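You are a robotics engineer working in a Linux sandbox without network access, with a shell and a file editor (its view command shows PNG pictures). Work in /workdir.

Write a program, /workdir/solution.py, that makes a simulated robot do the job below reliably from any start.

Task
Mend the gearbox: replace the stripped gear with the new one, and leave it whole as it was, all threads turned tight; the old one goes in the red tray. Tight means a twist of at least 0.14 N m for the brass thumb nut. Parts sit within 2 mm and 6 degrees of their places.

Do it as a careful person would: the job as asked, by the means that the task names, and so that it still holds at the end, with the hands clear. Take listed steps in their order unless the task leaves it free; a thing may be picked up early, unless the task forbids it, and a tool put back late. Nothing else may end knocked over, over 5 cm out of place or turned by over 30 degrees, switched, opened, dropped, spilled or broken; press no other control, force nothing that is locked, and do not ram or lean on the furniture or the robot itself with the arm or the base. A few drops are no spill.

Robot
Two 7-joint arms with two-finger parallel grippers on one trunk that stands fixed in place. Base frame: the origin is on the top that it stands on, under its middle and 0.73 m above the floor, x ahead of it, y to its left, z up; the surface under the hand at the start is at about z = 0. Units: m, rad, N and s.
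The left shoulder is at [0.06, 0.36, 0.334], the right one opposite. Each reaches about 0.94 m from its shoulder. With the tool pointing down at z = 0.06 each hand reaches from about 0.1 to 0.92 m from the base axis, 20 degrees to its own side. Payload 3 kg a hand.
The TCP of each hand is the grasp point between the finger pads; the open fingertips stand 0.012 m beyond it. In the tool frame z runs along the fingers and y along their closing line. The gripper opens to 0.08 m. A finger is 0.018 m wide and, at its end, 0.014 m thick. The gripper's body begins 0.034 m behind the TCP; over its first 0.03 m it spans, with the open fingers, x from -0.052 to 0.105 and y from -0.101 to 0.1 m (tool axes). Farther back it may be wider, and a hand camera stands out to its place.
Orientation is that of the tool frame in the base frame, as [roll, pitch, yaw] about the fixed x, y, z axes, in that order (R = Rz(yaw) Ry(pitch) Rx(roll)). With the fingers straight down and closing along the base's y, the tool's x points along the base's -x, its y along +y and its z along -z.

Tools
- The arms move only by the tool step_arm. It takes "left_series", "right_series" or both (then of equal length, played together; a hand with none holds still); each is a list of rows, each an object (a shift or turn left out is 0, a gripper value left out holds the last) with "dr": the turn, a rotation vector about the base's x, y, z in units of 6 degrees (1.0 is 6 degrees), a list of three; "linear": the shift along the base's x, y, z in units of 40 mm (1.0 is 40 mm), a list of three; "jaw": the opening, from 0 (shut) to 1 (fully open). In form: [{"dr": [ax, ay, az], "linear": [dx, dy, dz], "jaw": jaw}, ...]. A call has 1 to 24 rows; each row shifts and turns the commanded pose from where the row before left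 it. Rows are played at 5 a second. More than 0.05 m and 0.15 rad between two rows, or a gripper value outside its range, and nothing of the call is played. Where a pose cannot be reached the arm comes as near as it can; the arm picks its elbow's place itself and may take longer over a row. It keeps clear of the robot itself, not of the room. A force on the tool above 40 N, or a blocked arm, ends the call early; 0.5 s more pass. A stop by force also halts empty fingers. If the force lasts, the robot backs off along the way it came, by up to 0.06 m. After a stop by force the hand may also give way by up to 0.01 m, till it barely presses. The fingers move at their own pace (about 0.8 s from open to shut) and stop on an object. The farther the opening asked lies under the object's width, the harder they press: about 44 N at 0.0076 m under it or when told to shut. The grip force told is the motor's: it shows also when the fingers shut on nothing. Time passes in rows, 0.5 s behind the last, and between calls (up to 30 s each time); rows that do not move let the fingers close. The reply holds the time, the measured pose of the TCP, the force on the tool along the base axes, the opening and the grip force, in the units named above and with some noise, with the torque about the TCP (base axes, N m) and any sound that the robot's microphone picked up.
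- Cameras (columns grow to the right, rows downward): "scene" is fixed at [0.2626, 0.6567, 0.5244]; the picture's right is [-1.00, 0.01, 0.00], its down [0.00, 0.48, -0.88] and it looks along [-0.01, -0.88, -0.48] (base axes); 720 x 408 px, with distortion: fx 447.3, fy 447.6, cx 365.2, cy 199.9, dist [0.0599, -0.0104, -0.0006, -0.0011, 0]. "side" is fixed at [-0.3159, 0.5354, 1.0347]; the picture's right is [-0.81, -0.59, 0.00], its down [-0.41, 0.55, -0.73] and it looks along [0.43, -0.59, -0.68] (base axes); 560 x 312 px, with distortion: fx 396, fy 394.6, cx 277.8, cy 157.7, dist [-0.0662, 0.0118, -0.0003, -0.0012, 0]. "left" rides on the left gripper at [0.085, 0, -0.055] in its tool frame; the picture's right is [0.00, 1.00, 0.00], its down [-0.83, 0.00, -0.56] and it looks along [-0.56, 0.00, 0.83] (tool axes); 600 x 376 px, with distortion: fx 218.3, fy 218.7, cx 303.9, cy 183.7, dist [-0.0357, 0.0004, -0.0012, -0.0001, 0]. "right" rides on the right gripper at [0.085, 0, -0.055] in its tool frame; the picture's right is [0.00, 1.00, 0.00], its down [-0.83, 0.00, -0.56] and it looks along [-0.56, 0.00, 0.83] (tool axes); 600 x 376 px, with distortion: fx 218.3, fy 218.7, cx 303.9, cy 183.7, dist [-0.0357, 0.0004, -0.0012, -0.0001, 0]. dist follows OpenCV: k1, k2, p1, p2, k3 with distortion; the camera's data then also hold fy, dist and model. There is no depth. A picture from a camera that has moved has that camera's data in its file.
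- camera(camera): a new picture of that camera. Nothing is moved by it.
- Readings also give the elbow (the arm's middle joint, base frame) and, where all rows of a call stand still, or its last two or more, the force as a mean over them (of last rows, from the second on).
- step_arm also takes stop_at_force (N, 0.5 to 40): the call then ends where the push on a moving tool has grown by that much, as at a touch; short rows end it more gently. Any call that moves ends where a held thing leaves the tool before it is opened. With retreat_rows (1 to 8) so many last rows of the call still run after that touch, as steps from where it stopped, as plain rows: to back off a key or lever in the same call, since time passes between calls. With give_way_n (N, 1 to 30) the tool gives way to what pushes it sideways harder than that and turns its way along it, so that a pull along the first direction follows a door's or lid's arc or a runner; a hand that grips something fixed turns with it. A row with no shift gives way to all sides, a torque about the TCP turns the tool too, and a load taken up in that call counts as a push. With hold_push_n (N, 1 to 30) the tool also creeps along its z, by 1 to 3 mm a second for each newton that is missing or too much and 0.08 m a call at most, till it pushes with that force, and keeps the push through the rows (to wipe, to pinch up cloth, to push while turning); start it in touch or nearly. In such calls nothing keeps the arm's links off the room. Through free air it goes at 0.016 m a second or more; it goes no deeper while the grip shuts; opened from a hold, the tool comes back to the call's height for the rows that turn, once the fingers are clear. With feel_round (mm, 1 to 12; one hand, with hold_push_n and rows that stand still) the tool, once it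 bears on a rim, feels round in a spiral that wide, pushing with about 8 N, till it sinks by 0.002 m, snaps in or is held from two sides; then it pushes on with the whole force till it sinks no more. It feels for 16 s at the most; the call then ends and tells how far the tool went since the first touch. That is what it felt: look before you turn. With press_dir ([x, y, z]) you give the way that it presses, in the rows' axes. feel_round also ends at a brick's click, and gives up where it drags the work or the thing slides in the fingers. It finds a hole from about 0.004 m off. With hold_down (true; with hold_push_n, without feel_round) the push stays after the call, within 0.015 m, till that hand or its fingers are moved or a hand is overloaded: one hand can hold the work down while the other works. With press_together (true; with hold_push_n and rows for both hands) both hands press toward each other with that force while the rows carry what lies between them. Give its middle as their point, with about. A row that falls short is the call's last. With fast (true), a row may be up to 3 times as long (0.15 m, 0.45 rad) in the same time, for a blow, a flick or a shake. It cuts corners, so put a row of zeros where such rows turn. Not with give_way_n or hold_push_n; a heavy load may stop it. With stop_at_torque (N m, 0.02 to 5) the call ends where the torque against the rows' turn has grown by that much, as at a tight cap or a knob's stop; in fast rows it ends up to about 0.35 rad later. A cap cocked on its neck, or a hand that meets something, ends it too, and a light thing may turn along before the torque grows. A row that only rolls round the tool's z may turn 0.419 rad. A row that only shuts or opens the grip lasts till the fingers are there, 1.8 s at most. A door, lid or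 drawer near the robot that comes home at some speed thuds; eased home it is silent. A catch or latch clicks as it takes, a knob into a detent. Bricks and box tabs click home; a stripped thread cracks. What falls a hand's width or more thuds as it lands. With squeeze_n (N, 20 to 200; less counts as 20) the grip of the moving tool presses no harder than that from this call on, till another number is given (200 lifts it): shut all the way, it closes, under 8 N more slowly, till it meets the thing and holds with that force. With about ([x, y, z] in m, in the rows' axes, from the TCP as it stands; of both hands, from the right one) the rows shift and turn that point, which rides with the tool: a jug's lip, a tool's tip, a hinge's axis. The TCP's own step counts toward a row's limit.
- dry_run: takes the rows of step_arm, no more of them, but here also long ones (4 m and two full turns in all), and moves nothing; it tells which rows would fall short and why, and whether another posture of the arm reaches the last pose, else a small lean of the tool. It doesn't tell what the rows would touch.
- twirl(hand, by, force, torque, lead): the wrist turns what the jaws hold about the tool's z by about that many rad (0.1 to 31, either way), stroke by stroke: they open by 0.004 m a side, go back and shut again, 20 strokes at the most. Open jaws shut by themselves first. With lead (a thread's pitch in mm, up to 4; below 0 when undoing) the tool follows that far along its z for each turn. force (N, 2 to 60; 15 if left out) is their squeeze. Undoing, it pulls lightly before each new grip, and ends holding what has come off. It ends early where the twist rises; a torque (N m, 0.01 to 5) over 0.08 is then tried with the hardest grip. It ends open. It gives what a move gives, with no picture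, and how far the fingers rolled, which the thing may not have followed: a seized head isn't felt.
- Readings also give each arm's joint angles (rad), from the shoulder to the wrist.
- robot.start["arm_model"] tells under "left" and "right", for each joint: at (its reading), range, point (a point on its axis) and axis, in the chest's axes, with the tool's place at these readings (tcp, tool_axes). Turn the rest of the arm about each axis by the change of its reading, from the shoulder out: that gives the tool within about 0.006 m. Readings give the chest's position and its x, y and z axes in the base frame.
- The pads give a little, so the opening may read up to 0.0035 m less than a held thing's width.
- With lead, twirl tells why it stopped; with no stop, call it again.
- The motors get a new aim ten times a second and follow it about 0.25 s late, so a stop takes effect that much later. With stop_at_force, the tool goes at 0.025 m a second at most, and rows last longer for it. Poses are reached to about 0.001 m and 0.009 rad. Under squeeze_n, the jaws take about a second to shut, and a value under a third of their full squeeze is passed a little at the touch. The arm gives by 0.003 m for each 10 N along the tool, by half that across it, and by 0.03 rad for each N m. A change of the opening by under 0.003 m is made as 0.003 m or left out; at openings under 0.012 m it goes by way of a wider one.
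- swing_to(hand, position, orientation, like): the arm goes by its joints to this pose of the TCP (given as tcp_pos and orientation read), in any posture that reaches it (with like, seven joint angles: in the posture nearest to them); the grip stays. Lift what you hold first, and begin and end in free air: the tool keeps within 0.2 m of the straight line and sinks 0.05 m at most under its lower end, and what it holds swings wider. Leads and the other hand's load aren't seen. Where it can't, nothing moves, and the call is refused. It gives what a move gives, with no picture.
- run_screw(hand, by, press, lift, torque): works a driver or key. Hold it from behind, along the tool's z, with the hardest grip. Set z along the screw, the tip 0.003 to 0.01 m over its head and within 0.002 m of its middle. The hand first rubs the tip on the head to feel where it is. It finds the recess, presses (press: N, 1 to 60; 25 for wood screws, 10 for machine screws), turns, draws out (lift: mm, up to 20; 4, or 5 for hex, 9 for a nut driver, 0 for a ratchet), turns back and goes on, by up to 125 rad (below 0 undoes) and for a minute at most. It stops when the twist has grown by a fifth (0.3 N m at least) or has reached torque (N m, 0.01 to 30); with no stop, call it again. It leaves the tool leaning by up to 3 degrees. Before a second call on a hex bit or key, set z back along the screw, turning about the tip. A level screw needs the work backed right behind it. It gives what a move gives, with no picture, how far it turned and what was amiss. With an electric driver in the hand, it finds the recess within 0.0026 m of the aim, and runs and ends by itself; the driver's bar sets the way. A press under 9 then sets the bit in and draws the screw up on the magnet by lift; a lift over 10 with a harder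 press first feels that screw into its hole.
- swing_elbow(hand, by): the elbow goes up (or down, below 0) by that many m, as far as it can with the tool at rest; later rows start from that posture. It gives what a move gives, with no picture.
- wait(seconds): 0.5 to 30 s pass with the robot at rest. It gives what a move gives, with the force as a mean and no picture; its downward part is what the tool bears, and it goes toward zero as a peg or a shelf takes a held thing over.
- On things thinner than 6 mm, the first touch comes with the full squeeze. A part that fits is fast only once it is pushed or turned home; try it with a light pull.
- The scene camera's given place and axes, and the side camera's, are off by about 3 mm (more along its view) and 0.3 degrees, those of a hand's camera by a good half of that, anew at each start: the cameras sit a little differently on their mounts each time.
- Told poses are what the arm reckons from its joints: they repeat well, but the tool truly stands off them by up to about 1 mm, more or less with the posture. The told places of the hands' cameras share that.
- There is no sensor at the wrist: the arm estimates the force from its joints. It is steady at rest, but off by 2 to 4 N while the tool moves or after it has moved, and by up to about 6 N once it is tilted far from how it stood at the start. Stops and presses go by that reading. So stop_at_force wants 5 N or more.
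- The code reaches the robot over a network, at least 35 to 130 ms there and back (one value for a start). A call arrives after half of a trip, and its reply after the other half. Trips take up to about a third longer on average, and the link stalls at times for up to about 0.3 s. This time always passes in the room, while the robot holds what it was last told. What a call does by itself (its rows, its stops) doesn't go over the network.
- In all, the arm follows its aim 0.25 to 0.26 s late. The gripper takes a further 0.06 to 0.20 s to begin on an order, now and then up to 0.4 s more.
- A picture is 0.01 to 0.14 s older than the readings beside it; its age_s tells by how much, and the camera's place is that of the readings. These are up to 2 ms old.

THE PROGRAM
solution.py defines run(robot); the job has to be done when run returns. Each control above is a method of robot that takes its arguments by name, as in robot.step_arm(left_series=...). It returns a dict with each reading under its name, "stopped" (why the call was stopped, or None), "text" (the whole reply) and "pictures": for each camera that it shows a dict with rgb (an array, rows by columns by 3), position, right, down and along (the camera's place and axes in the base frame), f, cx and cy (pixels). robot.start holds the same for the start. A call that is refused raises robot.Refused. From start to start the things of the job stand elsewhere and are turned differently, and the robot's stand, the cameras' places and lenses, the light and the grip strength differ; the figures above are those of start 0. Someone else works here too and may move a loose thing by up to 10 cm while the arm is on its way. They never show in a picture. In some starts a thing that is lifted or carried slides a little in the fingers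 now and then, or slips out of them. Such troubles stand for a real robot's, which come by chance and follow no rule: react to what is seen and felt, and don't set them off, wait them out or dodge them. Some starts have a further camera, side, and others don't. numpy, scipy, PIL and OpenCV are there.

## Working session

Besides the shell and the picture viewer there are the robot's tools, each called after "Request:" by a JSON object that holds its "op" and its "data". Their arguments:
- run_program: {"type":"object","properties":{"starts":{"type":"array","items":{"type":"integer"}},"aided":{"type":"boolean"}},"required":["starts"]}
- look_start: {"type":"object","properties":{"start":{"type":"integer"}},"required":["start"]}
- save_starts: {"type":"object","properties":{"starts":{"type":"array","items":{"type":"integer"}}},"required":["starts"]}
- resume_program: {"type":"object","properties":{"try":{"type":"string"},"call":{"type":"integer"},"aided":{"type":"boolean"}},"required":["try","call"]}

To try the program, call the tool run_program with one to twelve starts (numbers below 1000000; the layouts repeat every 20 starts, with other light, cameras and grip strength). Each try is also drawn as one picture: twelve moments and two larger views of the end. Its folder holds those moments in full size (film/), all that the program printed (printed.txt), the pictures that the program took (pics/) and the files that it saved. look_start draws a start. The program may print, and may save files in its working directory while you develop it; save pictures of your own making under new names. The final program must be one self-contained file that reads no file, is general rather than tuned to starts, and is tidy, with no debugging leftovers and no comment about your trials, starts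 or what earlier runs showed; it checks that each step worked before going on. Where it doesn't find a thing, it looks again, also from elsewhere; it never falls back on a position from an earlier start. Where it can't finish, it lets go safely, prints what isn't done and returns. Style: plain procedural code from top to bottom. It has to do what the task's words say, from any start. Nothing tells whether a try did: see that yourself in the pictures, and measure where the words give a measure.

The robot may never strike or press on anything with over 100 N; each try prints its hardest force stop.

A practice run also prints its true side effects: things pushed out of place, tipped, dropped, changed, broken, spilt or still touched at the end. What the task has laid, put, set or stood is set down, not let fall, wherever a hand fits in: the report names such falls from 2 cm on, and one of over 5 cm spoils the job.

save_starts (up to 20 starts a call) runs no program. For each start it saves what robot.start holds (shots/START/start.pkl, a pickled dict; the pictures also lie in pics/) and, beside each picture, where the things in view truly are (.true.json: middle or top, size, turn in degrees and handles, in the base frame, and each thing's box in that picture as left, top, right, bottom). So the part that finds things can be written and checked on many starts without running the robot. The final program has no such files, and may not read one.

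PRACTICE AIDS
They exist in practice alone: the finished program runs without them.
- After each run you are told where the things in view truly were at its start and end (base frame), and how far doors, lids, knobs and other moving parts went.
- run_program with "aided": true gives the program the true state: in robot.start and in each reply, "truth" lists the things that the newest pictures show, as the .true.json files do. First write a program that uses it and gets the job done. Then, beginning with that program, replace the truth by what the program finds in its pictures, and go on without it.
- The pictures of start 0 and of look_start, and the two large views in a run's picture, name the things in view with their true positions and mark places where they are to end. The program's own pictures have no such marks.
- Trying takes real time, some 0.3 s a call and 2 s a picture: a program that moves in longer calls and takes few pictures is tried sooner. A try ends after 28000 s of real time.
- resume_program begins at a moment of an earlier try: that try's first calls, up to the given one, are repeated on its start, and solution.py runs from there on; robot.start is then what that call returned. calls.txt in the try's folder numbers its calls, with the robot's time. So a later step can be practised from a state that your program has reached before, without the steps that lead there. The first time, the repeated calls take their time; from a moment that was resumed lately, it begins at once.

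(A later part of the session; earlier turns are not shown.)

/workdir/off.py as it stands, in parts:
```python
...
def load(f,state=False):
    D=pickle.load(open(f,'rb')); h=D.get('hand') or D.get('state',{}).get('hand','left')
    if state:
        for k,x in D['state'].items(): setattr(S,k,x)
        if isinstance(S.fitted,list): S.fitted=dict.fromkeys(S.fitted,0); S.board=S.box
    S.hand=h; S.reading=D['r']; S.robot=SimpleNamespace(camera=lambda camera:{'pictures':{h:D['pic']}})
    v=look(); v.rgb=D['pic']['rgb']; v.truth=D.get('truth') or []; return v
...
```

```bash
cd /workdir && ls runs/051_start511 && head -c 1500 runs/051_start511/calls.txt && echo && grep -n -i -E "stop|force" runs/051_start511/calls.txt | grep -v stop_at_force | head; cat lg.sh; cat brief.sh
```

```text
calls.txt
film
film.png
pics
printed.txt
solution.py
1 0.8 s step_arm
2 1.6 s step_arm
3 2.5 s swing_to
4 3.9 s swing_to
5 5.6 s step_arm
6 5.7 s camera
7 7.0 s step_arm
8 7.0 s camera
9 10.9 s step_arm
10 11.7 s step_arm
11 11.8 s camera
12 13.2 s step_arm
13 13.3 s camera
14 14.7 s step_arm
15 14.8 s camera
16 16.3 s step_arm
17 16.4 s camera
18 40.4 s dry_run
19 45.4 s step_arm
20 48.4 s step_arm
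21 48.5 s camera
22 48.6 s dry_run
23 50.6 s step_arm
24 53.7 s step_arm
25 53.8 s camera
26 74.7 s step_arm
27 76.0 s step_arm
28 76.7 s step_arm
29 78.4 s swing_to
30 81.2 s step_arm
31 81.3 s camera
32 82.6 s step_arm
33 84.8 s step_arm
34 85.8 s step_arm
35 86.6 s step_arm
36 87.4 s step_arm
37 88.2 s step_arm
38 89.6 s step_arm
39 91.4 s dry_run
40 94.0 s step_arm
41 96.8 s step_arm
42 96.9 s camera
43 99.1 s step_arm
44 102.4 s step_arm
45 103.2 s step_arm
46 104.2 s step_arm
47 105.2 s step_arm
48 105.3 s camera
49 110.9 s step_arm
50 113.3 s step_arm
51 114.4 s step_arm
52 114.5 s camera
53 115.8 s step_arm
54 118.0 s step_arm
55 118.8 s step_arm
56 120.0 s step_arm
57 123.0 s step_arm
58 126.5 s step_arm
59 127.5 s step_arm
60 130.4 s step_arm
61 133.9 s step_arm
62 134.7 s step_arm
63 135.9 s step_arm
64 138.9 s step_arm
65 142.4 s step_arm
66 143.2 s step_arm
67 144.4 s step_arm
68 147.4 s step_arm
69 150.8 s step_arm
70 151.6 s step_arm
71 152.8 s step_arm
72 155.8 s step_arm
73 159.4 s step_arm
74 160.4 s step_arm
75 164.3 s step_arm
76 168.5 s step_arm
77 169.2 s step_arm
78 170.1 s step_arm
79 171.2 s step_arm
80 174.
#!/bin/bash
# lg.sh run from to [all]
awk -v a=${2:-0} -v b=${3:-9999} '{ if ($1+0>0) t=$1+0; if (t>=a && t<=b && NF) print }' runs/$1/printed.txt | sed 's/hardest press of base, trunk or arm so far/PRESS/; s/stopped in row \([0-9]*\) ([a-z]* hand): /STOP\1 /; s/the force on the tool changed by as much.*/force/; s/  */ /g' | { if [ -n "$4" ]; then cat; else grep -v -E ' play [0-9]+ <.*[0-9]$| play .*PRESS: [0-9]+ N$|in_reach.*True'; fi; } | cut -c1-${W:-200}
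#!/bin/bash
W=220 ./lg.sh $1 $2 $3 | grep -v "fit \|blobs\|inspect\|STOP\|set_down\|stand <\|still_there.*True\|=====\|sink\|work_in\| rest" | cut -c1-170
```

View /workdir/runs/051_start512/film.png

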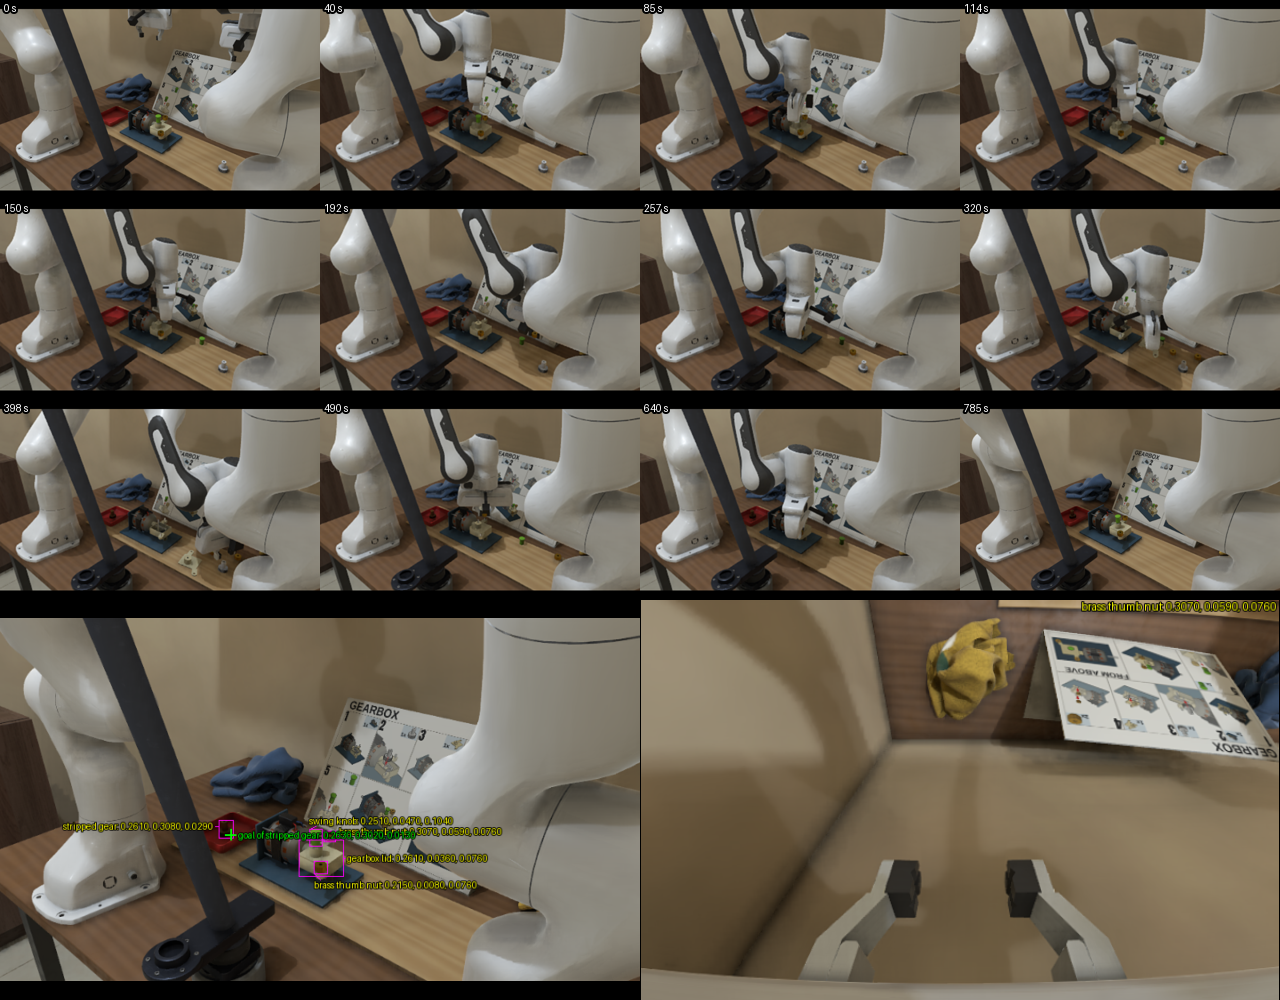

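```bash
cd /workdir && ls runs/051_start512/pics | grep png | tr '\n' ' '; echo; ls runs/051_start511/pics | grep png | tr '\n' ' '; echo; tail -45 runs/051_start512/calls.txt | tr '\n' ';'; echo; tail -45 runs/051_start511/calls.txt | tr '\n' ';'; cat src/z_debug.py | head -80
```

```text
000_left.png 000_right.png 000_scene.png 000_side.png 007_left.png 009_left.png 013_left.png 015_left.png 017_left.png 020_left.png 029_left.png 034_left.png 038_left.png 056_left.png 063_left.png 068_left.png 121_left.png 127_left.png 132_left.png 182_left.png 189_left.png 192_left.png 202_left.png 208_left.png 216_right.png 218_right.png 220_right.png 222_right.png 226_right.png 232_right.png 236_right.png 243_right.png 251_left.png 256_left.png 259_left.png 262_left.png 295_left.png 302_left.png 306_left.png 309_left.png 312_left.png 338_left.png 342_left.png 347_left.png 350_left.png 353_left.png 371_left.png 421_left.png 425_left.png 428_left.png 431_left.png 434_left.png 452_left.png 500_left.png 504_left.png 507_left.png 510_left.png 515_left.png 525_left.png 529_left.png 534_left.png 538_left.png 541_left.png 544_left.png 571_left.png 
000_left.png 000_right.png 000_scene.png 000_side.png 007_left.png 009_left.png 013_left.png 015_left.png 017_left.png 020_left.png 026_left.png 031_left.png 039_left.png 052_left.png 060_left.png 065_left.png 111_left.png 118_left.png 122_left.png 175_left.png 182_left.png 185_left.png 194_left.png 200_left.png 208_right.png 210_right.png 212_right.png 214_right.png 221_right.png 227_right.png 231_right.png 238_right.png 247_left.png 251_left.png 254_left.png 257_left.png 291_left.png 302_left.png 306_left.png 309_left.png 316_left.png 341_left.png 346_left.png 349_left.png 352_left.png 355_left.png 375_left.png 421_left.png 426_left.png 429_left.png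 432_left.png 435_left.png 451_left.png 502_left.png 506_left.png 509_left.png 512_left.png 515_left.png 534_left.png 
486 742.5 s dry_run;487 745.9 s step_arm;488 748.8 s step_arm;489 748.9 s camera;490 750.5 s step_arm;491 752.6 s step_arm;492 752.7 s camera;493 753.7 s step_arm;494 754.9 s step_arm;495 754.9 s camera;496 757.4 s step_arm;497 758.9 s step_arm;498 758.9 s camera;499 759.9 s step_arm;500 760.7 s step_arm;501 761.4 s step_arm;502 762.2 s step_arm;503 762.9 s step_arm;504 763.7 s step_arm;505 764.4 s step_arm;506 765.2 s step_arm;507 765.9 s step_arm;508 766.7 s step_arm;509 767.4 s step_arm;510 768.2 s step_arm;511 768.9 s step_arm;512 769.7 s step_arm;513 770.4 s step_arm;514 771.2 s step_arm;515 771.9 s step_arm;516 772.7 s step_arm;517 773.5 s step_arm;518 774.2 s step_arm;519 775.0 s step_arm;520 775.7 s step_arm;521 776.5 s step_arm;522 777.2 s step_arm;523 778.2 s step_arm;524 779.1 s step_arm;525 779.2 s camera;526 780.0 s step_arm;527 780.8 s step_arm;528 781.5 s step_arm;529 783.4 s swing_to;530 785.5 s swing_to;
447 738.2 s step_arm;448 739.0 s step_arm;449 739.8 s step_arm;450 740.6 s step_arm;451 741.6 s step_arm;452 742.4 s step_arm;453 743.4 s step_arm;454 744.4 s step_arm;455 744.5 s camera;456 745.1 s dry_run;457 747.1 s step_arm;458 750.1 s step_arm;459 750.2 s camera;460 751.8 s step_arm;461 754.0 s step_arm;462 754.1 s camera;463 755.4 s step_arm;464 756.6 s step_arm;465 756.6 s camera;466 759.8 s step_arm;467 761.3 s step_arm;468 761.4 s camera;469 762.4 s step_arm;470 763.2 s step_arm;471 764.0 s step_arm;472 764.8 s step_arm;473 765.6 s step_arm;474 766.4 s step_arm;475 767.2 s step_arm;476 768.0 s step_arm;477 768.8 s step_arm;478 769.6 s step_arm;479 770.4 s step_arm;480 777.3 s step_arm;481 778.3 s step_arm;482 779.1 s step_arm;483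 779.9 s step_arm;484 780.9 s step_arm;485 781.9 s step_arm;486 782.0 s camera;487 782.8 s step_arm;488 783.6 s step_arm;489 784.4 s step_arm;490 786.1 s swing_to;491 788.2 s swing_to;

# ================================================================ practice-only logging
import pickle as _pk, time as _tm, traceback as _tb
_D = SimpleNamespace(depth=0, n=0, truth=[])
def _f(x):
    if isinstance(x, np.ndarray) and x.shape == (4, 4):
        R = x[:3, :3] if x[2, 2] > -0.3 else x[:3, :3] @ DOWN
        return '<%.1f %.1f %.1f y%.3f t%.3f%s>' % (*(x[:3, 3] * 1e3), heading(R), np.arccos(np.clip(R[2, 2], -1, 1)), '' if x[2, 2] > -0.3 else 'v')
    if isinstance(x, (float, np.floating)): return '%.4g' % x
    if isinstance(x, (tuple, list)): return '(' + ' '.join(_f(a) for a in x[:6]) + ')'
    if isinstance(x, np.ndarray): return str(np.round(x * 1e3, 1).tolist()) if x.size < 8 else '[]'
    if isinstance(x, SimpleNamespace): return '#%s' % getattr(x, 'n', '')
    return str(x)[:40]
def _log(*a): print('%6.1f' % S.reading['time_s'], '.' * _D.depth, *a, flush=True)
def _wrap(name, enter=True, nargs=3):
    g = globals()
    if name not in g: return
    f = g[name]
    def w(*a, **k):
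        if enter: _log(name, *[_f(x) for x in a[:nargs]])
        _D.depth += 1; t = _tm.process_time()
        try: r = f(*a, **k)
        finally: _D.depth -= 1
        t = _tm.process_time() - t
        if r is not None or not enter: _log(name, *([] if enter else [_f(x) for x in a[:nargs]]), '->', _f(r), 'cpu %.1f' % t if t > 1 else '')
        return r
    g[name] = w
_look = look
def look():
    real = S.robot.camera; got = {}
    class R:
        def camera(self, **k): got['r'] = real(**k); return got['r']
    robot, S.robot = S.robot, R()
    try: v = _look()
    finally: S.robot = robot
    _D.n += 1; v.n = _D.n; T = got['r'].get('truth') or []; _D.truth = T
    st = {k: getattr(S, k, None) for k in ('hand', 'box', 'tray', 'held', 'grip', 'fitted', 'loose', 'mount', 'back', 'board', 'whites', 'hints')}
    _pk.dump(dict(pic=got['r']['pictures'][S.hand], r={k: x for k, x in S.reading.items() if k not in ('pictures', 'truth')}, truth=T, state=st), open('v%03d.pkl' % _D.n, 'wb'))
    short = lambda t: '%s%s y%s t%s' % (t['name'].split()[-1] if 'strip' not in t['name'] else 'old', [round(c * 1e3) for c in t['centre']], t.get('yaw'), t.get('tilt'))
    near = [short(t) for t in T if 'centre' in t and any(k in t['name'] for k in ('gear', 'nut', 'knob')) and 'leaf' not in t['name'] and np.linalg.norm(np.array(t['centre']) - v.tool[:3, 3]) < 0.075]
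    _log('look', v.n, _f(v.tool), 'w %.1f' % (opening() * 1e3), 'held %s %s' % (S.held, _f(v.tool @ S.grip)) if S.held else '', *near)
    return v
_locate = locate
def locate(views, pieces, T, spread, *a, **k):
    r = _locate(views, pieces, T, spread, *a, **k)
    if not getattr(_D, 'quiet', 0): _log('  fit', _f(T), '->', _f(r), _f(S.mount[S.hand]) if k.get('calibrate') else '')
    return r
_recognise = recognise
def recognise(*a):
    _D.quiet = 1
    try: r = _recognise(*a)
    finally: _D.quiet = 0
    _log('  recognise', a[1], _f(a[2]), '->', _f(r)); return r
_play = play
def play(rows, **k):
    try: return _play(rows, **k)
    finally:
        r = S.reading; x = [l[:130] for l in r['text'].split('\n') if not l.startswith(('left_', 'right_', 'left joints', 'right joints', 'chest', 'time_s', 'stops so far', 'hardest press', 'head pan'))]
        if x or _D.verbose: _log('    play', len(rows), _f(measured()), 'lag %.1f' % (1e3 * (measured()[2, 3] - S.aim[S.hand][2, 3])), 'F', r[S.hand + '_contact_force'], 'M', twist(), 'w %.1f' % (opening() * 1e3), r[S.hand + '_finger_force'], *x)
_D.verbose = 0
def _loud(name):
    g = globals()
    if name not in g: return
    f = g[name]
    def w(*a, **k):
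        _D.verbose += 1
        try: return f(*a, **k)
        finally: _D.verbose -= 1
    g[name] = w
for _n in 'work_in press_knob tighten screw_down take_off stand'.split(): _loud(_n)
for _n in 'find_gearbox calibrate find_tray turns_up recount lower inspect take_off pick set_down unscrew thread_on work_in sink feel_for_pin press_knob screw_down tighten stand rest check_seated'.split(): _wrap(_n)
for _n in 'choose_grasp choose_spot blobs held_squarely still_there in_reach see_tray'.split(): _wrap(_n, False)
_persist = persist
def persist(step, *name):
    _log('=====', step.__name__, *name); return _persist(step, *name)
_straighten = swing
def swing(g):
    a = S.reading[S.hand + '_joint angles']; r = _straighten(g); b = S.reading[S.hand + '_joint angles']
    _log('swing', r, a, '->', b, *[l[:90] for l in S.reading['text'].split('\n') if 'leant' in l or 'stopped' in l]); return r
```

```bash
cd /workdir && python - <<'E'
from PIL import Image, ImageDraw
import json,numpy as np
from scipy.spatial.transform import Rotation as R
def sheet(run, names, out):
    W,H=400,251
    im=Image.new('RGB',(W*4,H*((len(names)+3)//4)))
    for i,n in enumerate(names):
        p=f'runs/{run}/pics/{n}_left.png'
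        a=Image.open(p).convert('RGB').crop((150,100,450,288)).resize((W,H),Image.LANCZOS)
        j=json.load(open(p[:-4]+'.json'))
        ImageDraw.Draw(a).text((3,3),n,fill=(255,255,0))
        print(n,np.round(j['position'],3),round(np.degrees(np.arctan2(j['right'][1],j['right'][0]))))
        im.paste(a,((i%4)*W,(i//4)*H))
    im.save(out)
sheet('051_start512',['038','056','063','500','504','507','510','515','525','529','534','538','541','544','571'],'/tmp/s512.png')
E
```

```text
038 [0.209 0.122 0.214] 30
056 [ 0.253 -0.076  0.152] 82
063 [ 0.253 -0.076  0.117] 82
500 [0.13  0.023 0.174] 80
504 [ 0.25  -0.084  0.142] 88
507 [ 0.251 -0.083  0.082] 88
510 [ 0.251 -0.083  0.101] 88
515 [ 0.282 -0.097  0.152] -25
525 [ 0.218 -0.097  0.138] 20
529 [ 0.168 -0.209  0.14 ] 111
534 [ 0.202 -0.103  0.141] 30
538 [ 0.202 -0.102  0.081] 30
541 [ 0.202 -0.101  0.101] 30
544 [0.208 0.122 0.186] 30
571 [0.208 0.124 0.199] 29
```

View /tmp/s512.png

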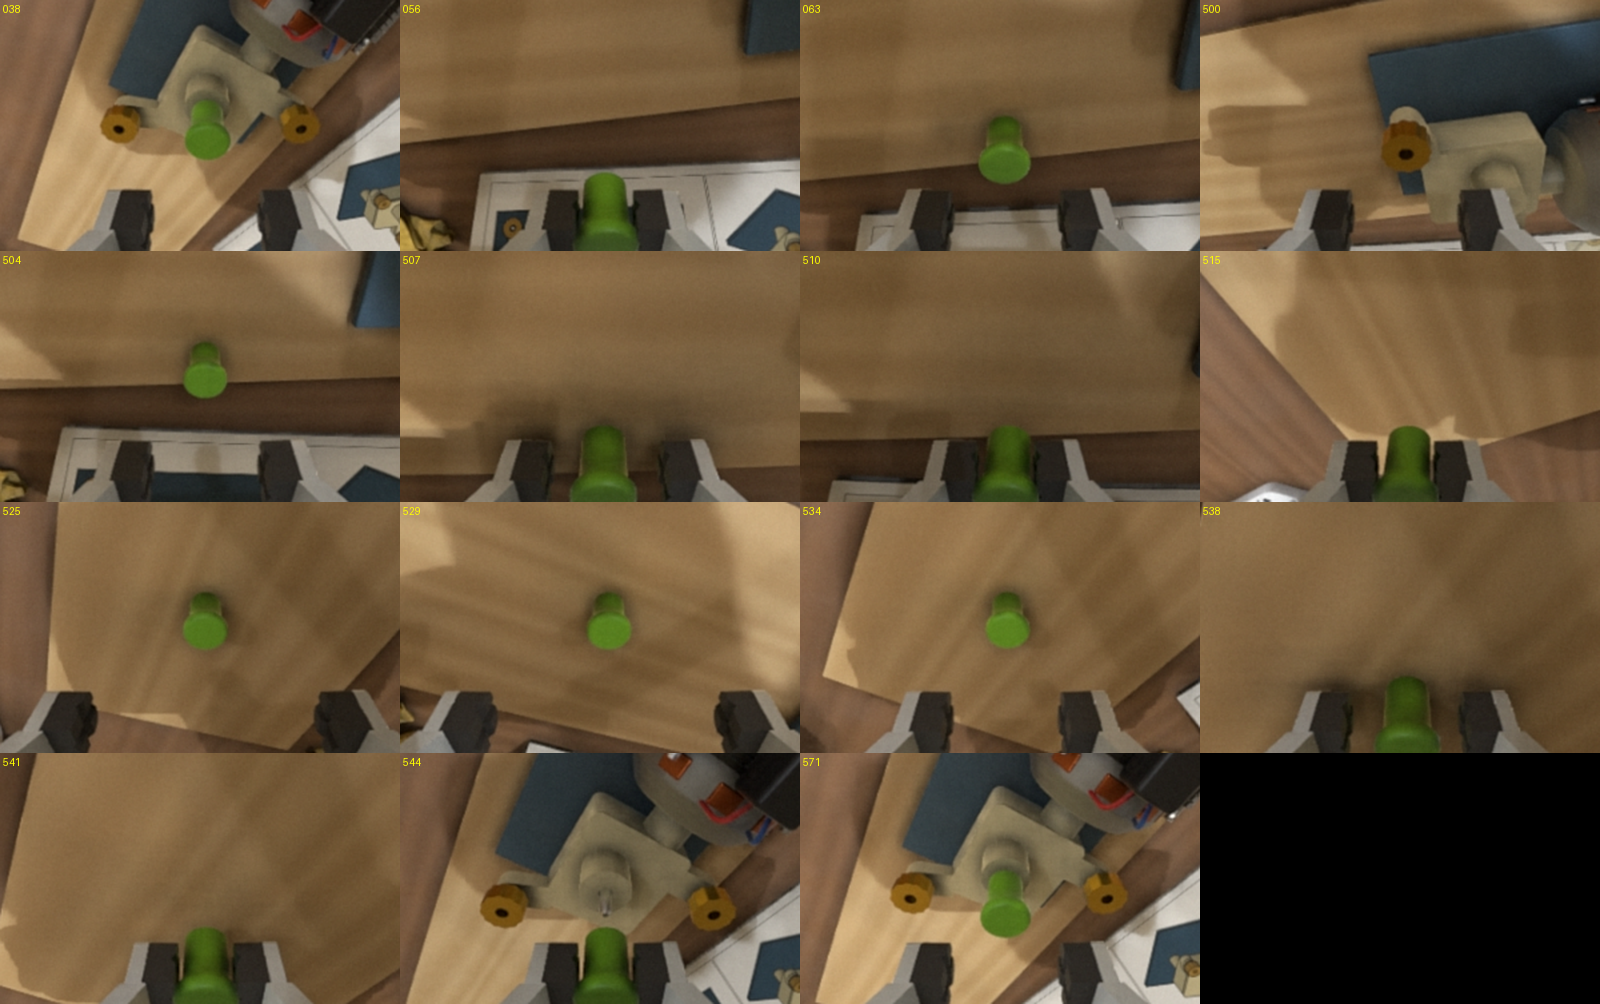

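```bash
cd /workdir && cmp solution.py bak/solution_051.py && cat > solution.py <<'E'
def run(robot):
    print("\n".join(l[:200] for l in robot.start["text"].split("\n") if not l.startswith(("right", "chest"))))
E
sed -n 30,40p runs/051_start511/calls.txt | tr '\n' ';'
```

```text
30 81.2 s step_arm;31 81.3 s camera;32 82.6 s step_arm;33 84.8 s step_arm;34 85.8 s step_arm;35 86.6 s step_arm;36 87.4 s step_arm;37 88.2 s step_arm;38 89.6 s step_arm;39 91.4 s dry_run;40 94.0 s step_arm;
```

Request:
{"op": "resume_program", "data": {"try": "051_start511", "call": 481}}

```text
start 511: the program ran to its end; ended at 778 s after 0 calls; force stops 1, the hardest at 40 N; side effects: gb knob is still touched; picture: runs/052_start511/film.png
truly, at the start (base frame, m): gear middle [0.324, -0.302, 0.025], turned -53.0 degrees; gearbox lid middle [0.263, -0.064, 0.076], turned -90.0 degrees; brass thumb nut middle [0.309, -0.041, 0.076], turned -90.0 degrees; brass thumb nut middle [0.217, -0.093, 0.076], turned -90.0 degrees; swing knob middle [0.253, -0.053, 0.104], turned -90.0 degrees; scrap top [0.263, 0.202, 0.013], turned -90.0 degrees; gearbox leaflet middle [0.488, -0.069, 0.133], turned -90.0 degrees; yellow t-shirt middle [0.479, -0.453, 0.035], its own corners (two of the hem, then the upper outer ends) [[0.56, -0.458, 0.002], [0.484, -0.476, 0.001], [0.463, -0.355, 0.001], [0.54, -0.526, 0.003]], the middle of its top edge [0.387, -0.4, 0.002], 17% lying open; blue shorts middle [0.502, 0.333, 0.033], its own corners (two of the hem, then the upper outer ends) [[0.554, 0.324, 0.001], [0.549, 0.441, 0.001], [0.441, 0.455, 0.003], [0.414, 0.306, 0.003]], the middle of its top edge [0.486, 0.411, 0.001], 18% lying open; motor on its stand middle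 [0.26, 0.001, 0.061], turned -90.0 degrees; red tray middle [0.263, 0.202, 0.02], turned -90.0 degrees; repair board middle [0.263, -0.058, 0.005], turned -90.0 degrees
truly, at the end (base frame, m): gear middle [0.252, -0.054, 0.067], turned -85.0 degrees; gearbox lid middle [0.263, -0.065, 0.076], turned -90.0 degrees; brass thumb nut middle [0.308, -0.042, 0.076], turned -96.0 degrees; brass thumb nut middle [0.216, -0.094, 0.076], turned 156.0 degrees; swing knob middle [0.253, -0.054, 0.104], turned -89.0 degrees; stripped gear middle [0.262, 0.198, 0.029], turned 42.0 degrees; scrap top [0.263, 0.201, 0.013], turned -90.0 degrees; motor on its stand middle [0.26, 0.0, 0.061], turned -90.0 degrees; repair board middle [0.263, -0.059, 0.005], turned -90.0 degrees; gearbox leaflet middle [0.488, -0.069, 0.133], turned -90.0 degrees; red tray middle [0.263, 0.201, 0.02], turned -90.0 degrees
time_s: 778.3
left_tcp_pos: [0.2536, -0.0537, 0.1087]
left_orientation: [3.14, 0.011, 2.112]
left_contact_force: [0.1, 0.9, 3.8]
left_moment: [0.07, 0.04, -0.02]
left_gripper_width: 0.02
left_finger_force: 43.5
left_joint angles: [1.04, 0.169, 0.087, 2.552, -0.044, 0.412, 0.136]
left_elbow: [0.122, 0.2399, 0.6318]
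left joints allow a turn about the tool's z of: [4.538, -2.094]
head pan, tilt: [-0.04, 1.031]
stops so far: 1, the hardest at 40 N
```

Request:
{"op": "resume_program", "data": {"try": "051_start511", "call": 480}}

```text
start 511: the program ran to its end; ended at 777 s after 0 calls; force stops 1, the hardest at 40 N; side effects: gb knob is still touched; picture: runs/053_start511/film.png
truly, at the start (base frame, m): gear middle [0.324, -0.302, 0.025], turned -53.0 degrees; gearbox lid middle [0.263, -0.064, 0.076], turned -90.0 degrees; brass thumb nut middle [0.309, -0.041, 0.076], turned -90.0 degrees; brass thumb nut middle [0.217, -0.093, 0.076], turned -90.0 degrees; swing knob middle [0.253, -0.053, 0.104], turned -90.0 degrees; scrap top [0.263, 0.202, 0.013], turned -90.0 degrees; gearbox leaflet middle [0.488, -0.069, 0.133], turned -90.0 degrees; yellow t-shirt middle [0.479, -0.453, 0.035], its own corners (two of the hem, then the upper outer ends) [[0.56, -0.458, 0.002], [0.484, -0.476, 0.001], [0.463, -0.355, 0.001], [0.54, -0.526, 0.003]], the middle of its top edge [0.387, -0.4, 0.002], 17% lying open; blue shorts middle [0.502, 0.333, 0.033], its own corners (two of the hem, then the upper outer ends) [[0.554, 0.324, 0.001], [0.549, 0.441, 0.001], [0.441, 0.455, 0.003], [0.414, 0.306, 0.003]], the middle of its top edge [0.486, 0.411, 0.001], 18% lying open; motor on its stand middle [0.26, 0.001, 0.061], turned -90.0 degrees; red tray middle [0.263, 0.202, 0.02], turned -90.0 degrees; repair board middle [0.263, -0.058, 0.005], turned -90.0 degrees
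truly, at the end (base frame, m): gear middle [0.252, -0.054, 0.067], turned -85.0 degrees; gearbox lid middle [0.263, -0.065, 0.076], turned -90.0 degrees; brass thumb nut middle [0.308, -0.042, 0.076], turned -96.0 degrees; brass thumb nut middle [0.216, -0.094, 0.076], turned 155.0 degrees; swing knob middle [0.253, -0.054, 0.104], turned -89.0 degrees; stripped gear middle [0.262, 0.198, 0.029], turned 42.0 degrees; scrap top [0.263, 0.201, 0.013], turned -90.0 degrees; motor on its stand middle [0.26, 0.0, 0.061], turned -90.0 degrees; repair board middle [0.263, -0.059, 0.005], turned -90.0 degrees; gearbox leaflet middle [0.488, -0.069, 0.133], turned -90.0 degrees; red tray middle [0.263, 0.201, 0.02], turned -90.0 degrees
time_s: 777.3
left_tcp_pos: [0.2536, -0.0538, 0.1087]
left_orientation: [3.14, 0.009, 2.112]
left_contact_force: [0.8, -0.1, 1.2]
left_mean force: [0.31, 1.45, 7.4]
left_moment: [0.05, 0.08, 0.0]
left_gripper_width: 0.02
left_finger_force: 42.5
left_joint angles: [1.04, 0.171, 0.087, 2.55, -0.044, 0.414, 0.136]
left_elbow: [0.122, 0.24, 0.6322]
left joints allow a turn about the tool's z of: [4.538, -2.094]
the left tool went since the first touch: [0.0012, 0.0004, -0.01]
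head pan, tilt: [-0.04, 1.031]
heard: snap
stops so far: 1, the hardest at 40 N
stopped in row 3 (left hand): it sank and bears again, or is held from two sides; the commanded pose is now the measured one
```

```bash
cd /workdir && wc -l solution.py bak/solution_051.py && ls runs | tail -3
```

```text
    2 solution.py
 1712 bak/solution_051.py
 1714 total
051_start517
052_start511
053_start511
```

Request:
{"op": "resume_program", "data": {"try": "051_start511", "call": 479}}

```text
start 511: the program ran to its end; ended at 770 s after 0 calls; force stops 1, the hardest at 40 N; side effects: gb knob is still touched; picture: runs/054_start511/film.png
truly, at the start (base frame, m): gear middle [0.324, -0.302, 0.025], turned -53.0 degrees; gearbox lid middle [0.263, -0.064, 0.076], turned -90.0 degrees; brass thumb nut middle [0.309, -0.041, 0.076], turned -90.0 degrees; brass thumb nut middle [0.217, -0.093, 0.076], turned -90.0 degrees; swing knob middle [0.253, -0.053, 0.104], turned -90.0 degrees; scrap top [0.263, 0.202, 0.013], turned -90.0 degrees; gearbox leaflet middle [0.488, -0.069, 0.133], turned -90.0 degrees; yellow t-shirt middle [0.479, -0.453, 0.035], its own corners (two of the hem, then the upper outer ends) [[0.56, -0.458, 0.002], [0.484, -0.476, 0.001], [0.463, -0.355, 0.001], [0.54, -0.526, 0.003]], the middle of its top edge [0.387, -0.4, 0.002], 17% lying open; blue shorts middle [0.502, 0.333, 0.033], its own corners (two of the hem, then the upper outer ends) [[0.554, 0.324, 0.001], [0.549, 0.441, 0.001], [0.441, 0.455, 0.003], [0.414, 0.306, 0.003]], the middle of its top edge [0.486, 0.411, 0.001], 18% lying open; motor on its stand middle [0.26, 0.001, 0.061], turned -90.0 degrees; red tray middle [0.263, 0.202, 0.02], turned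 -90.0 degrees; repair board middle [0.263, -0.058, 0.005], turned -90.0 degrees
truly, at the end (base frame, m): gear middle [0.252, -0.054, 0.067], turned -85.0 degrees; gearbox lid middle [0.263, -0.065, 0.076], turned -90.0 degrees; brass thumb nut middle [0.308, -0.042, 0.076], turned -96.0 degrees; brass thumb nut middle [0.216, -0.094, 0.076], turned 155.0 degrees; swing knob middle [0.252, -0.055, 0.114], turned -89.0 degrees; stripped gear middle [0.262, 0.198, 0.029], turned 42.0 degrees; scrap top [0.263, 0.202, 0.013], turned -90.0 degrees; motor on its stand middle [0.26, 0.0, 0.061], turned -90.0 degrees; repair board middle [0.263, -0.058, 0.005], turned -90.0 degrees; gearbox leaflet middle [0.488, -0.069, 0.133], turned -90.0 degrees; red tray middle [0.263, 0.202, 0.02], turned -90.0 degrees
time_s: 770.4
left_tcp_pos: [0.2524, -0.0542, 0.1187]
left_orientation: [3.134, -0.005, 2.124]
left_contact_force: [-0.2, 2.7, 6.1]
left_moment: [-0.16, 0.04, -0.07]
left_gripper_width: 0.02
left_finger_force: 43.5
left_joint angles: [1.052, 0.145, 0.079, 2.543, -0.04, 0.461, 0.15]
left_elbow: [0.117, 0.2459, 0.6348]
left joints allow a turn about the tool's z of: [4.538, -2.094]
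head pan, tilt: [-0.04, 1.031]
stops so far: 1, the hardest at 40 N
```

```bash
cd /workdir && awk '{d=$2-p; p=$2; printf "%s:%.1f%s ", $1, d, ($4=="step_arm"?"":substr($4,1,1))}' runs/051_start511/calls.txt | fold -w 4000
```

```text
1:0.8 2:0.8 3:0.9s 4:1.4s 5:1.7 6:0.1c 7:1.3 8:0.0c 9:3.9 10:0.8 11:0.1c 12:1.4 13:0.1c 14:1.4 15:0.1c 16:1.5 17:0.1c 18:24.0d 19:5.0 20:3.0 21:0.1c 22:0.1d 23:2.0 24:3.1 25:0.1c 26:20.9 27:1.3 28:0.7 29:1.7s 30:2.8 31:0.1c 32:1.3 33:2.2 34:1.0 35:0.8 36:0.8 37:0.8 38:1.4 39:1.8d 40:2.6 41:2.8 42:0.1c 43:2.2 44:3.3 45:0.8 46:1.0 47:1.0 48:0.1c 49:5.6 50:2.4 51:1.1 52:0.1c 53:1.3 54:2.2 55:0.8 56:1.2 57:3.0 58:3.5 59:1.0 60:2.9 61:3.5 62:0.8 63:1.2 64:3.0 65:3.5 66:0.8 67:1.2 68:3.0 69:3.4 70:0.8 71:1.2 72:3.0 73:3.6 74:1.0 75:3.9 76:4.2 77:0.7 78:0.9 79:1.1 80:3.0 81:3.4 82:1.2 83:3.0 84:0.8 85:1.2 86:1.6d 87:2.4 88:2.9 89:0.0c 90:2.2 91:3.6 92:0.8 93:1.0 94:1.0 95:0.1c 96:5.4 97:2.5 98:1.2 99:0.1c 100:1.2 101:2.2 102:1.2 103:3.0 104:3.8 105:0.8 106:0.8 107:1.0 108:3.2 109:3.4 110:0.8 111:1.0 112:3.0 113:3.5 114:0.8 115:1.0 116:3.0 117:3.4 118:0.8 119:1.0 120:3.0 121:3.4 122:1.0 123:3.0 124:4.0 125:0.7 126:0.9 127:1.1 128:3.0 129:3.5 130:1.2 131:2.9 132:0.9 133:0.7 134:3.4 135:1.0 136:3.0 137:0.8 138:1.0 139:2.7 140:0.8 141:1.9s 142:0.0d 143:4.7 144:2.8 145:0.0c 146:2.2 147:3.5 148:0.8 149:1.2 150:1.0 151:0.0c 152:3.3 153:1.0 154:0.1c 155:1.3 156:2.2 157:1.0 158:2.0 159:1.0d 160:3.8 161:2.8 162:0.1c 163:2.5 164:3.5 165:0.8 166:1.0 167:1.0 168:0.1c 169:1.3 170:0.8 171:3.7s 172:2.2s 173:5.5 174:1.5 175:0.1c 176:1.5 177:0.1c 178:1.4 179:0.1c 180:1.5 181:0.1c 182:1.5 183:0.8 184:0.9 185:1.5s 186:4.4 187:1.2 188:0.1c 189:1.3 190:2.2 191:1.2 192:3.6 193:0.1c 194:0.3d 195:4.2 196:0.8 197:0.1c 198:5.0 199:3.5 200:0.8 201:1.0 202:1.0 203:0.1c 204:1.2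 205:0.8 206:5.8s 207:2.2s 208:0.5d 209:5.0 210:3.2 211:0.1c 212:1.6 213:2.2 214:0.8 215:0.1c 216:1.3 217:1.0 218:0.1c 219:2.7 220:1.5 221:0.0c 222:1.0 223:0.8 224:0.8 225:0.8 226:0.8 227:0.8 228:0.8 229:0.8 230:0.8 231:0.8 232:0.8 233:0.8 234:0.8 235:0.8 236:0.8 237:0.8 238:0.8 239:0.8 240:0.8 241:0.8 242:0.8 243:0.8 244:0.7 245:0.9 246:0.8 247:0.8 248:0.7 249:0.8 250:0.8 251:0.8 252:1.2 253:1.0 254:0.1c 255:1.5 256:0.8 257:2.5s 258:0.1d 259:0.7 260:0.8 261:1.8s 262:3.2 263:2.9 264:0.1c 265:1.7 266:2.2 267:0.8 268:0.1c 269:1.1 270:1.2 271:0.1c 272:2.0 273:0.8 274:2.2s 275:3.4 276:2.2 277:0.1c 278:1.3 279:0.8 280:0.8 281:0.8 282:0.8 283:0.8 284:0.8 285:0.8 286:0.8 287:0.8 288:0.8 289:0.8 290:0.8 291:0.8 292:0.8 293:0.8 294:0.8 295:0.8 296:0.8 297:0.8 298:0.8 299:0.8 300:1.2 301:1.0 302:0.1c 303:0.5d 304:2.4 305:3.2 306:0.1c 307:1.6 308:2.2 309:0.1c 310:1.1 311:1.0 312:0.0c 313:2.6 314:2.3 315:0.1c 316:1.0 317:0.8 318:0.8 319:0.8 320:0.8 321:0.8 322:0.8 323:0.8 324:0.8 325:0.8 326:0.8 327:0.8 328:4.9 329:0.8 330:0.8 331:0.8 332:1.0 333:1.0 334:0.1c 335:0.9 336:2.2 337:2.0 338:3.2 339:3.8 340:0.8 341:0.8 342:1.6 343:3.2 344:3.8 345:0.8 346:1.6 347:3.0 348:3.9 349:0.8 350:0.8 351:1.6 352:3.0 353:3.8 354:1.8 355:3.0 356:3.8 357:0.8 358:0.8 359:1.6 360:3.0 361:3.4 362:1.4 363:3.0 364:3.4 365:0.8 366:1.4 367:3.0 368:3.4 369:0.8 370:1.4 371:0.8 372:0.8 373:0.8 374:1.0 375:0.8 376:1.0 377:1.0 378:0.1c 379:0.5d 380:5.0 381:3.1 382:0.1c 383:1.7 384:2.2 385:0.1c 386:1.2 387:1.0 388:0.1c 389:6.0 390:2.4 391:0.0c 392:1.1 393:0.8 394:0.8 395:0.7 396:0.9 397:0.7 398:0.8 399:0.8 400:0.8 401:0.8 402:0.8 403:0.8 404:0.8 405:1.2 406:1.0 407:0.1c 408:1.0 409:2.2 410:2.0 411:3.2 412:3.8 413:0.8 414:1.6 415:3.2 416:3.4 417:0.8 418:0.8 419:0.8 420:0.8 421:1.6 422:3.0 423:3.8 424:0.8 425:1.4 426:3.1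 427:3.8 428:1.6 429:3.0 430:3.4 431:0.8 432:0.8 433:0.8 434:1.6 435:3.0 436:3.8 437:0.8 438:1.6 439:3.0 440:3.4 441:0.8 442:1.6 443:3.0 444:3.5 445:0.7 446:1.3 447:0.7 448:0.8 449:0.8 450:0.8 451:1.0 452:0.8 453:1.0 454:1.0 455:0.1c 456:0.6d 457:2.0 458:3.0 459:0.1c 460:1.6 461:2.2 462:0.1c 463:1.3 464:1.2 465:0.0c 466:3.2 467:1.5 468:0.1c 469:1.0 470:0.8 471:0.8 472:0.8 473:0.8 474:0.8 475:0.8 476:0.8 477:0.8 478:0.8 479:0.8 480:6.9 481:1.0 482:0.8 483:0.8 484:1.0 485:1.0 486:0.1c 487:0.8 488:0.8 489:0.8 490:1.7s 491:2.1s 
```

Request:
{"op": "resume_program", "data": {"try": "051_start511", "call": 230}}

```text
start 511: the program ran to its end; ended at 428 s after 0 calls; force stops 1, the hardest at 40 N; side effects: gb wheel is still touched; picture: runs/055_start511/film.png
truly, at the start (base frame, m): gear middle [0.324, -0.302, 0.025], turned -53.0 degrees; gearbox lid middle [0.263, -0.064, 0.076], turned -90.0 degrees; brass thumb nut middle [0.309, -0.041, 0.076], turned -90.0 degrees; brass thumb nut middle [0.217, -0.093, 0.076], turned -90.0 degrees; swing knob middle [0.253, -0.053, 0.104], turned -90.0 degrees; scrap top [0.263, 0.202, 0.013], turned -90.0 degrees; gearbox leaflet middle [0.488, -0.069, 0.133], turned -90.0 degrees; yellow t-shirt middle [0.479, -0.453, 0.035], its own corners (two of the hem, then the upper outer ends) [[0.56, -0.458, 0.002], [0.484, -0.476, 0.001], [0.463, -0.355, 0.001], [0.54, -0.526, 0.003]], the middle of its top edge [0.387, -0.4, 0.002], 17% lying open; blue shorts middle [0.502, 0.333, 0.033], its own corners (two of the hem, then the upper outer ends) [[0.554, 0.324, 0.001], [0.549, 0.441, 0.001], [0.441, 0.455, 0.003], [0.414, 0.306, 0.003]], the middle of its top edge [0.486, 0.411, 0.001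], 18% lying open; motor on its stand middle [0.26, 0.001, 0.061], turned -90.0 degrees; red tray middle [0.263, 0.202, 0.02], turned -90.0 degrees; repair board middle [0.263, -0.058, 0.005], turned -90.0 degrees
truly, at the end (base frame, m): gear middle [0.253, -0.054, 0.116], turned -84.0 degrees; gearbox lid middle [0.234, -0.225, 0.02], turned 165.0 degrees; brass thumb nut middle [0.337, -0.173, 0.016], turned -124.0 degrees; brass thumb nut middle [0.292, -0.367, 0.016], turned 25.0 degrees; swing knob middle [0.337, -0.233, 0.022], turned -29.0 degrees; stripped gear middle [0.262, 0.199, 0.029], turned 42.0 degrees; scrap top [0.263, 0.202, 0.013], turned -90.0 degrees; motor on its stand middle [0.261, 0.001, 0.061], turned -90.0 degrees; repair board middle [0.263, -0.058, 0.005], turned -90.0 degrees; gearbox leaflet middle [0.488, -0.069, 0.133], turned -90.0 degrees; red tray middle [0.263, 0.202, 0.02], turned -90.0 degrees
time_s: 428.0
left_tcp_pos: [0.2536, -0.0528, 0.1308]
left_orientation: [-3.14, 0.0, 2.093]
left_contact_force: [1.1, 0.7, 0.0]
left_moment: [-0.18, 0.11, 0.01]
left_gripper_width: 0.0124
left_finger_force: 43.5
left_joint angles: [0.178, 0.185, 0.913, 2.541, -0.302, 0.504, 0.298]
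left_elbow: [0.154, 0.2769, 0.6348]
left joints allow a turn about the tool's z of: [4.538, -1.92]
head pan, tilt: [-0.04, 1.031]
stops so far: 1, the hardest at 40 N
```

Request:
{"op": "resume_program", "data": {"try": "051_start511", "call": 75}}

```text
start 511: the program ran to its end; ended at 164 s after 0 calls; force stops 1, the hardest at 40 N; side effects: gb nut0 is still touched; picture: runs/056_start511/film.png
truly, at the start (base frame, m): gear middle [0.324, -0.302, 0.025], turned -53.0 degrees; gearbox lid middle [0.263, -0.064, 0.076], turned -90.0 degrees; brass thumb nut middle [0.309, -0.041, 0.076], turned -90.0 degrees; brass thumb nut middle [0.217, -0.093, 0.076], turned -90.0 degrees; swing knob middle [0.253, -0.053, 0.104], turned -90.0 degrees; scrap top [0.263, 0.202, 0.013], turned -90.0 degrees; gearbox leaflet middle [0.488, -0.069, 0.133], turned -90.0 degrees; yellow t-shirt middle [0.479, -0.453, 0.035], its own corners (two of the hem, then the upper outer ends) [[0.56, -0.458, 0.002], [0.484, -0.476, 0.001], [0.463, -0.355, 0.001], [0.54, -0.526, 0.003]], the middle of its top edge [0.387, -0.4, 0.002], 17% lying open; blue shorts middle [0.502, 0.333, 0.033], its own corners (two of the hem, then the upper outer ends) [[0.554, 0.324, 0.001], [0.549, 0.441, 0.001], [0.441, 0.455, 0.003], [0.414, 0.306, 0.003]], the middle of its top edge [0.486, 0.411, 0.001], 18% lying open; motor on its stand middle [0.26, 0.001, 0.061], turned -90.0 degrees; red tray middle [0.263, 0.202, 0.02], turned -90.0 degrees; repair board middle [0.263, -0.058, 0.005], turned -90.0 degrees
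truly, at the end (base frame, m): gear middle [0.324, -0.302, 0.025], turned -53.0 degrees; gearbox lid middle [0.263, -0.064, 0.077], turned -90.0 degrees; brass thumb nut middle [0.309, -0.041, 0.08], turned 99.0 degrees; brass thumb nut middle [0.217, -0.093, 0.076], turned -90.0 degrees; swing knob middle [0.337, -0.233, 0.022], turned -29.0 degrees; scrap top [0.263, 0.202, 0.013], turned -90.0 degrees; motor on its stand middle [0.261, 0.001, 0.061], turned -90.0 degrees; repair board middle [0.263, -0.058, 0.005], turned -90.0 degrees; gearbox leaflet middle [0.488, -0.069, 0.133], turned -90.0 degrees; red tray middle [0.263, 0.202, 0.02], turned -90.0 degrees; blue shorts middle [0.502, 0.333, 0.033], its own corners (two of the hem, then the upper outer ends) [[0.554, 0.324, 0.001], [0.549, 0.441, 0.001], [0.441, 0.455, 0.003], [0.414, 0.306, 0.003]], the middle of its top edge [0.486, 0.411, 0.001], 18% lying open; yellow t-shirt middle [0.479, -0.453, 0.035], its own corners (two of the hem, then the upper outer ends) [[0.56, -0.458, 0.002], [0.484, -0.476, 0.001], [0.463, -0.355, 0.001], [0.54, -0.526, 0.003]], the middle of its top edge [0.387, -0.4, 0.002], 17% lying open
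time_s: 164.3
left_tcp_pos: [0.3093, -0.0408, 0.0892]
left_orientation: [-3.14, 0.0, -2.585]
left_contact_force: [0.6, 0.5, 0.0]
left_moment: [-0.14, 0.09, -0.22]
left_gripper_width: 0.0196
left_finger_force: 43.5
left_joint angles: [1.356, 0.272, -0.311, 2.485, 0.208, 0.403, 1.421]
left_elbow: [0.119, 0.2089, 0.6168]
left joints allow a turn about the tool's z of: [5.934, -1.222]
head pan, tilt: [-0.04, 1.031]
stops so far: 1, the hardest at 40 N
```

Request:
{"op": "resume_program", "data": {"try": "051_start511", "call": 74}}

```text
start 511: the program ran to its end; ended at 160 s after 0 calls; force stops 1, the hardest at 40 N; side effects: gb nut0 is still touched; picture: runs/057_start511/film.png
truly, at the start (base frame, m): gear middle [0.324, -0.302, 0.025], turned -53.0 degrees; gearbox lid middle [0.263, -0.064, 0.076], turned -90.0 degrees; brass thumb nut middle [0.309, -0.041, 0.076], turned -90.0 degrees; brass thumb nut middle [0.217, -0.093, 0.076], turned -90.0 degrees; swing knob middle [0.253, -0.053, 0.104], turned -90.0 degrees; scrap top [0.263, 0.202, 0.013], turned -90.0 degrees; gearbox leaflet middle [0.488, -0.069, 0.133], turned -90.0 degrees; yellow t-shirt middle [0.479, -0.453, 0.035], its own corners (two of the hem, then the upper outer ends) [[0.56, -0.458, 0.002], [0.484, -0.476, 0.001], [0.463, -0.355, 0.001], [0.54, -0.526, 0.003]], the middle of its top edge [0.387, -0.4, 0.002], 17% lying open; blue shorts middle [0.502, 0.333, 0.033], its own corners (two of the hem, then the upper outer ends) [[0.554, 0.324, 0.001], [0.549, 0.441, 0.001], [0.441, 0.455, 0.003], [0.414, 0.306, 0.003]], the middle of its top edge [0.486, 0.411, 0.001], 18% lying open; motor on its stand middle [0.26, 0.001, 0.061], turned -90.0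 degrees; red tray middle [0.263, 0.202, 0.02], turned -90.0 degrees; repair board middle [0.263, -0.058, 0.005], turned -90.0 degrees
truly, at the end (base frame, m): gear middle [0.324, -0.302, 0.025], turned -53.0 degrees; gearbox lid middle [0.263, -0.064, 0.077], turned -90.0 degrees; brass thumb nut middle [0.309, -0.041, 0.08], turned -171.0 degrees; brass thumb nut middle [0.217, -0.093, 0.076], turned -90.0 degrees; swing knob middle [0.337, -0.233, 0.022], turned -29.0 degrees; scrap top [0.263, 0.202, 0.013], turned -90.0 degrees; motor on its stand middle [0.261, 0.001, 0.061], turned -90.0 degrees; repair board middle [0.263, -0.058, 0.005], turned -90.0 degrees; gearbox leaflet middle [0.488, -0.069, 0.133], turned -90.0 degrees; red tray middle [0.263, 0.202, 0.02], turned -90.0 degrees; blue shorts middle [0.502, 0.333, 0.033], its own corners (two of the hem, then the upper outer ends) [[0.554, 0.324, 0.001], [0.549, 0.441, 0.001], [0.441, 0.455, 0.003], [0.414, 0.306, 0.003]], the middle of its top edge [0.486, 0.411, 0.001], 18% lying open; yellow t-shirt middle [0.479, -0.453, 0.035], its own corners (two of the hem, then the upper outer ends) [[0.56, -0.458, 0.002], [0.484, -0.476, 0.001], [0.463, -0.355, 0.001], [0.54, -0.526, 0.003]], the middle of its top edge [0.387, -0.4, 0.002], 17% lying open
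time_s: 160.4
left_tcp_pos: [0.3093, -0.0405, 0.0882]
left_orientation: [-3.138, -0.005, -1.021]
left_contact_force: [2.2, 1.0, -0.8]
left_mean force: [1.86, 0.8, -0.78]
left_moment: [-0.04, 0.13, -0.15]
left_gripper_width: 0.0196
left_finger_force: 42.5
left_joint angles: [0.483, 0.297, 0.478, 2.482, -0.354, 0.412, -2.892]
left_elbow: [0.186, 0.251, 0.6152]
left joints allow a turn about the tool's z of: [1.222, -5.934]
head pan, tilt: [-0.04, 1.031]
stops so far: 1, the hardest at 40 N
```

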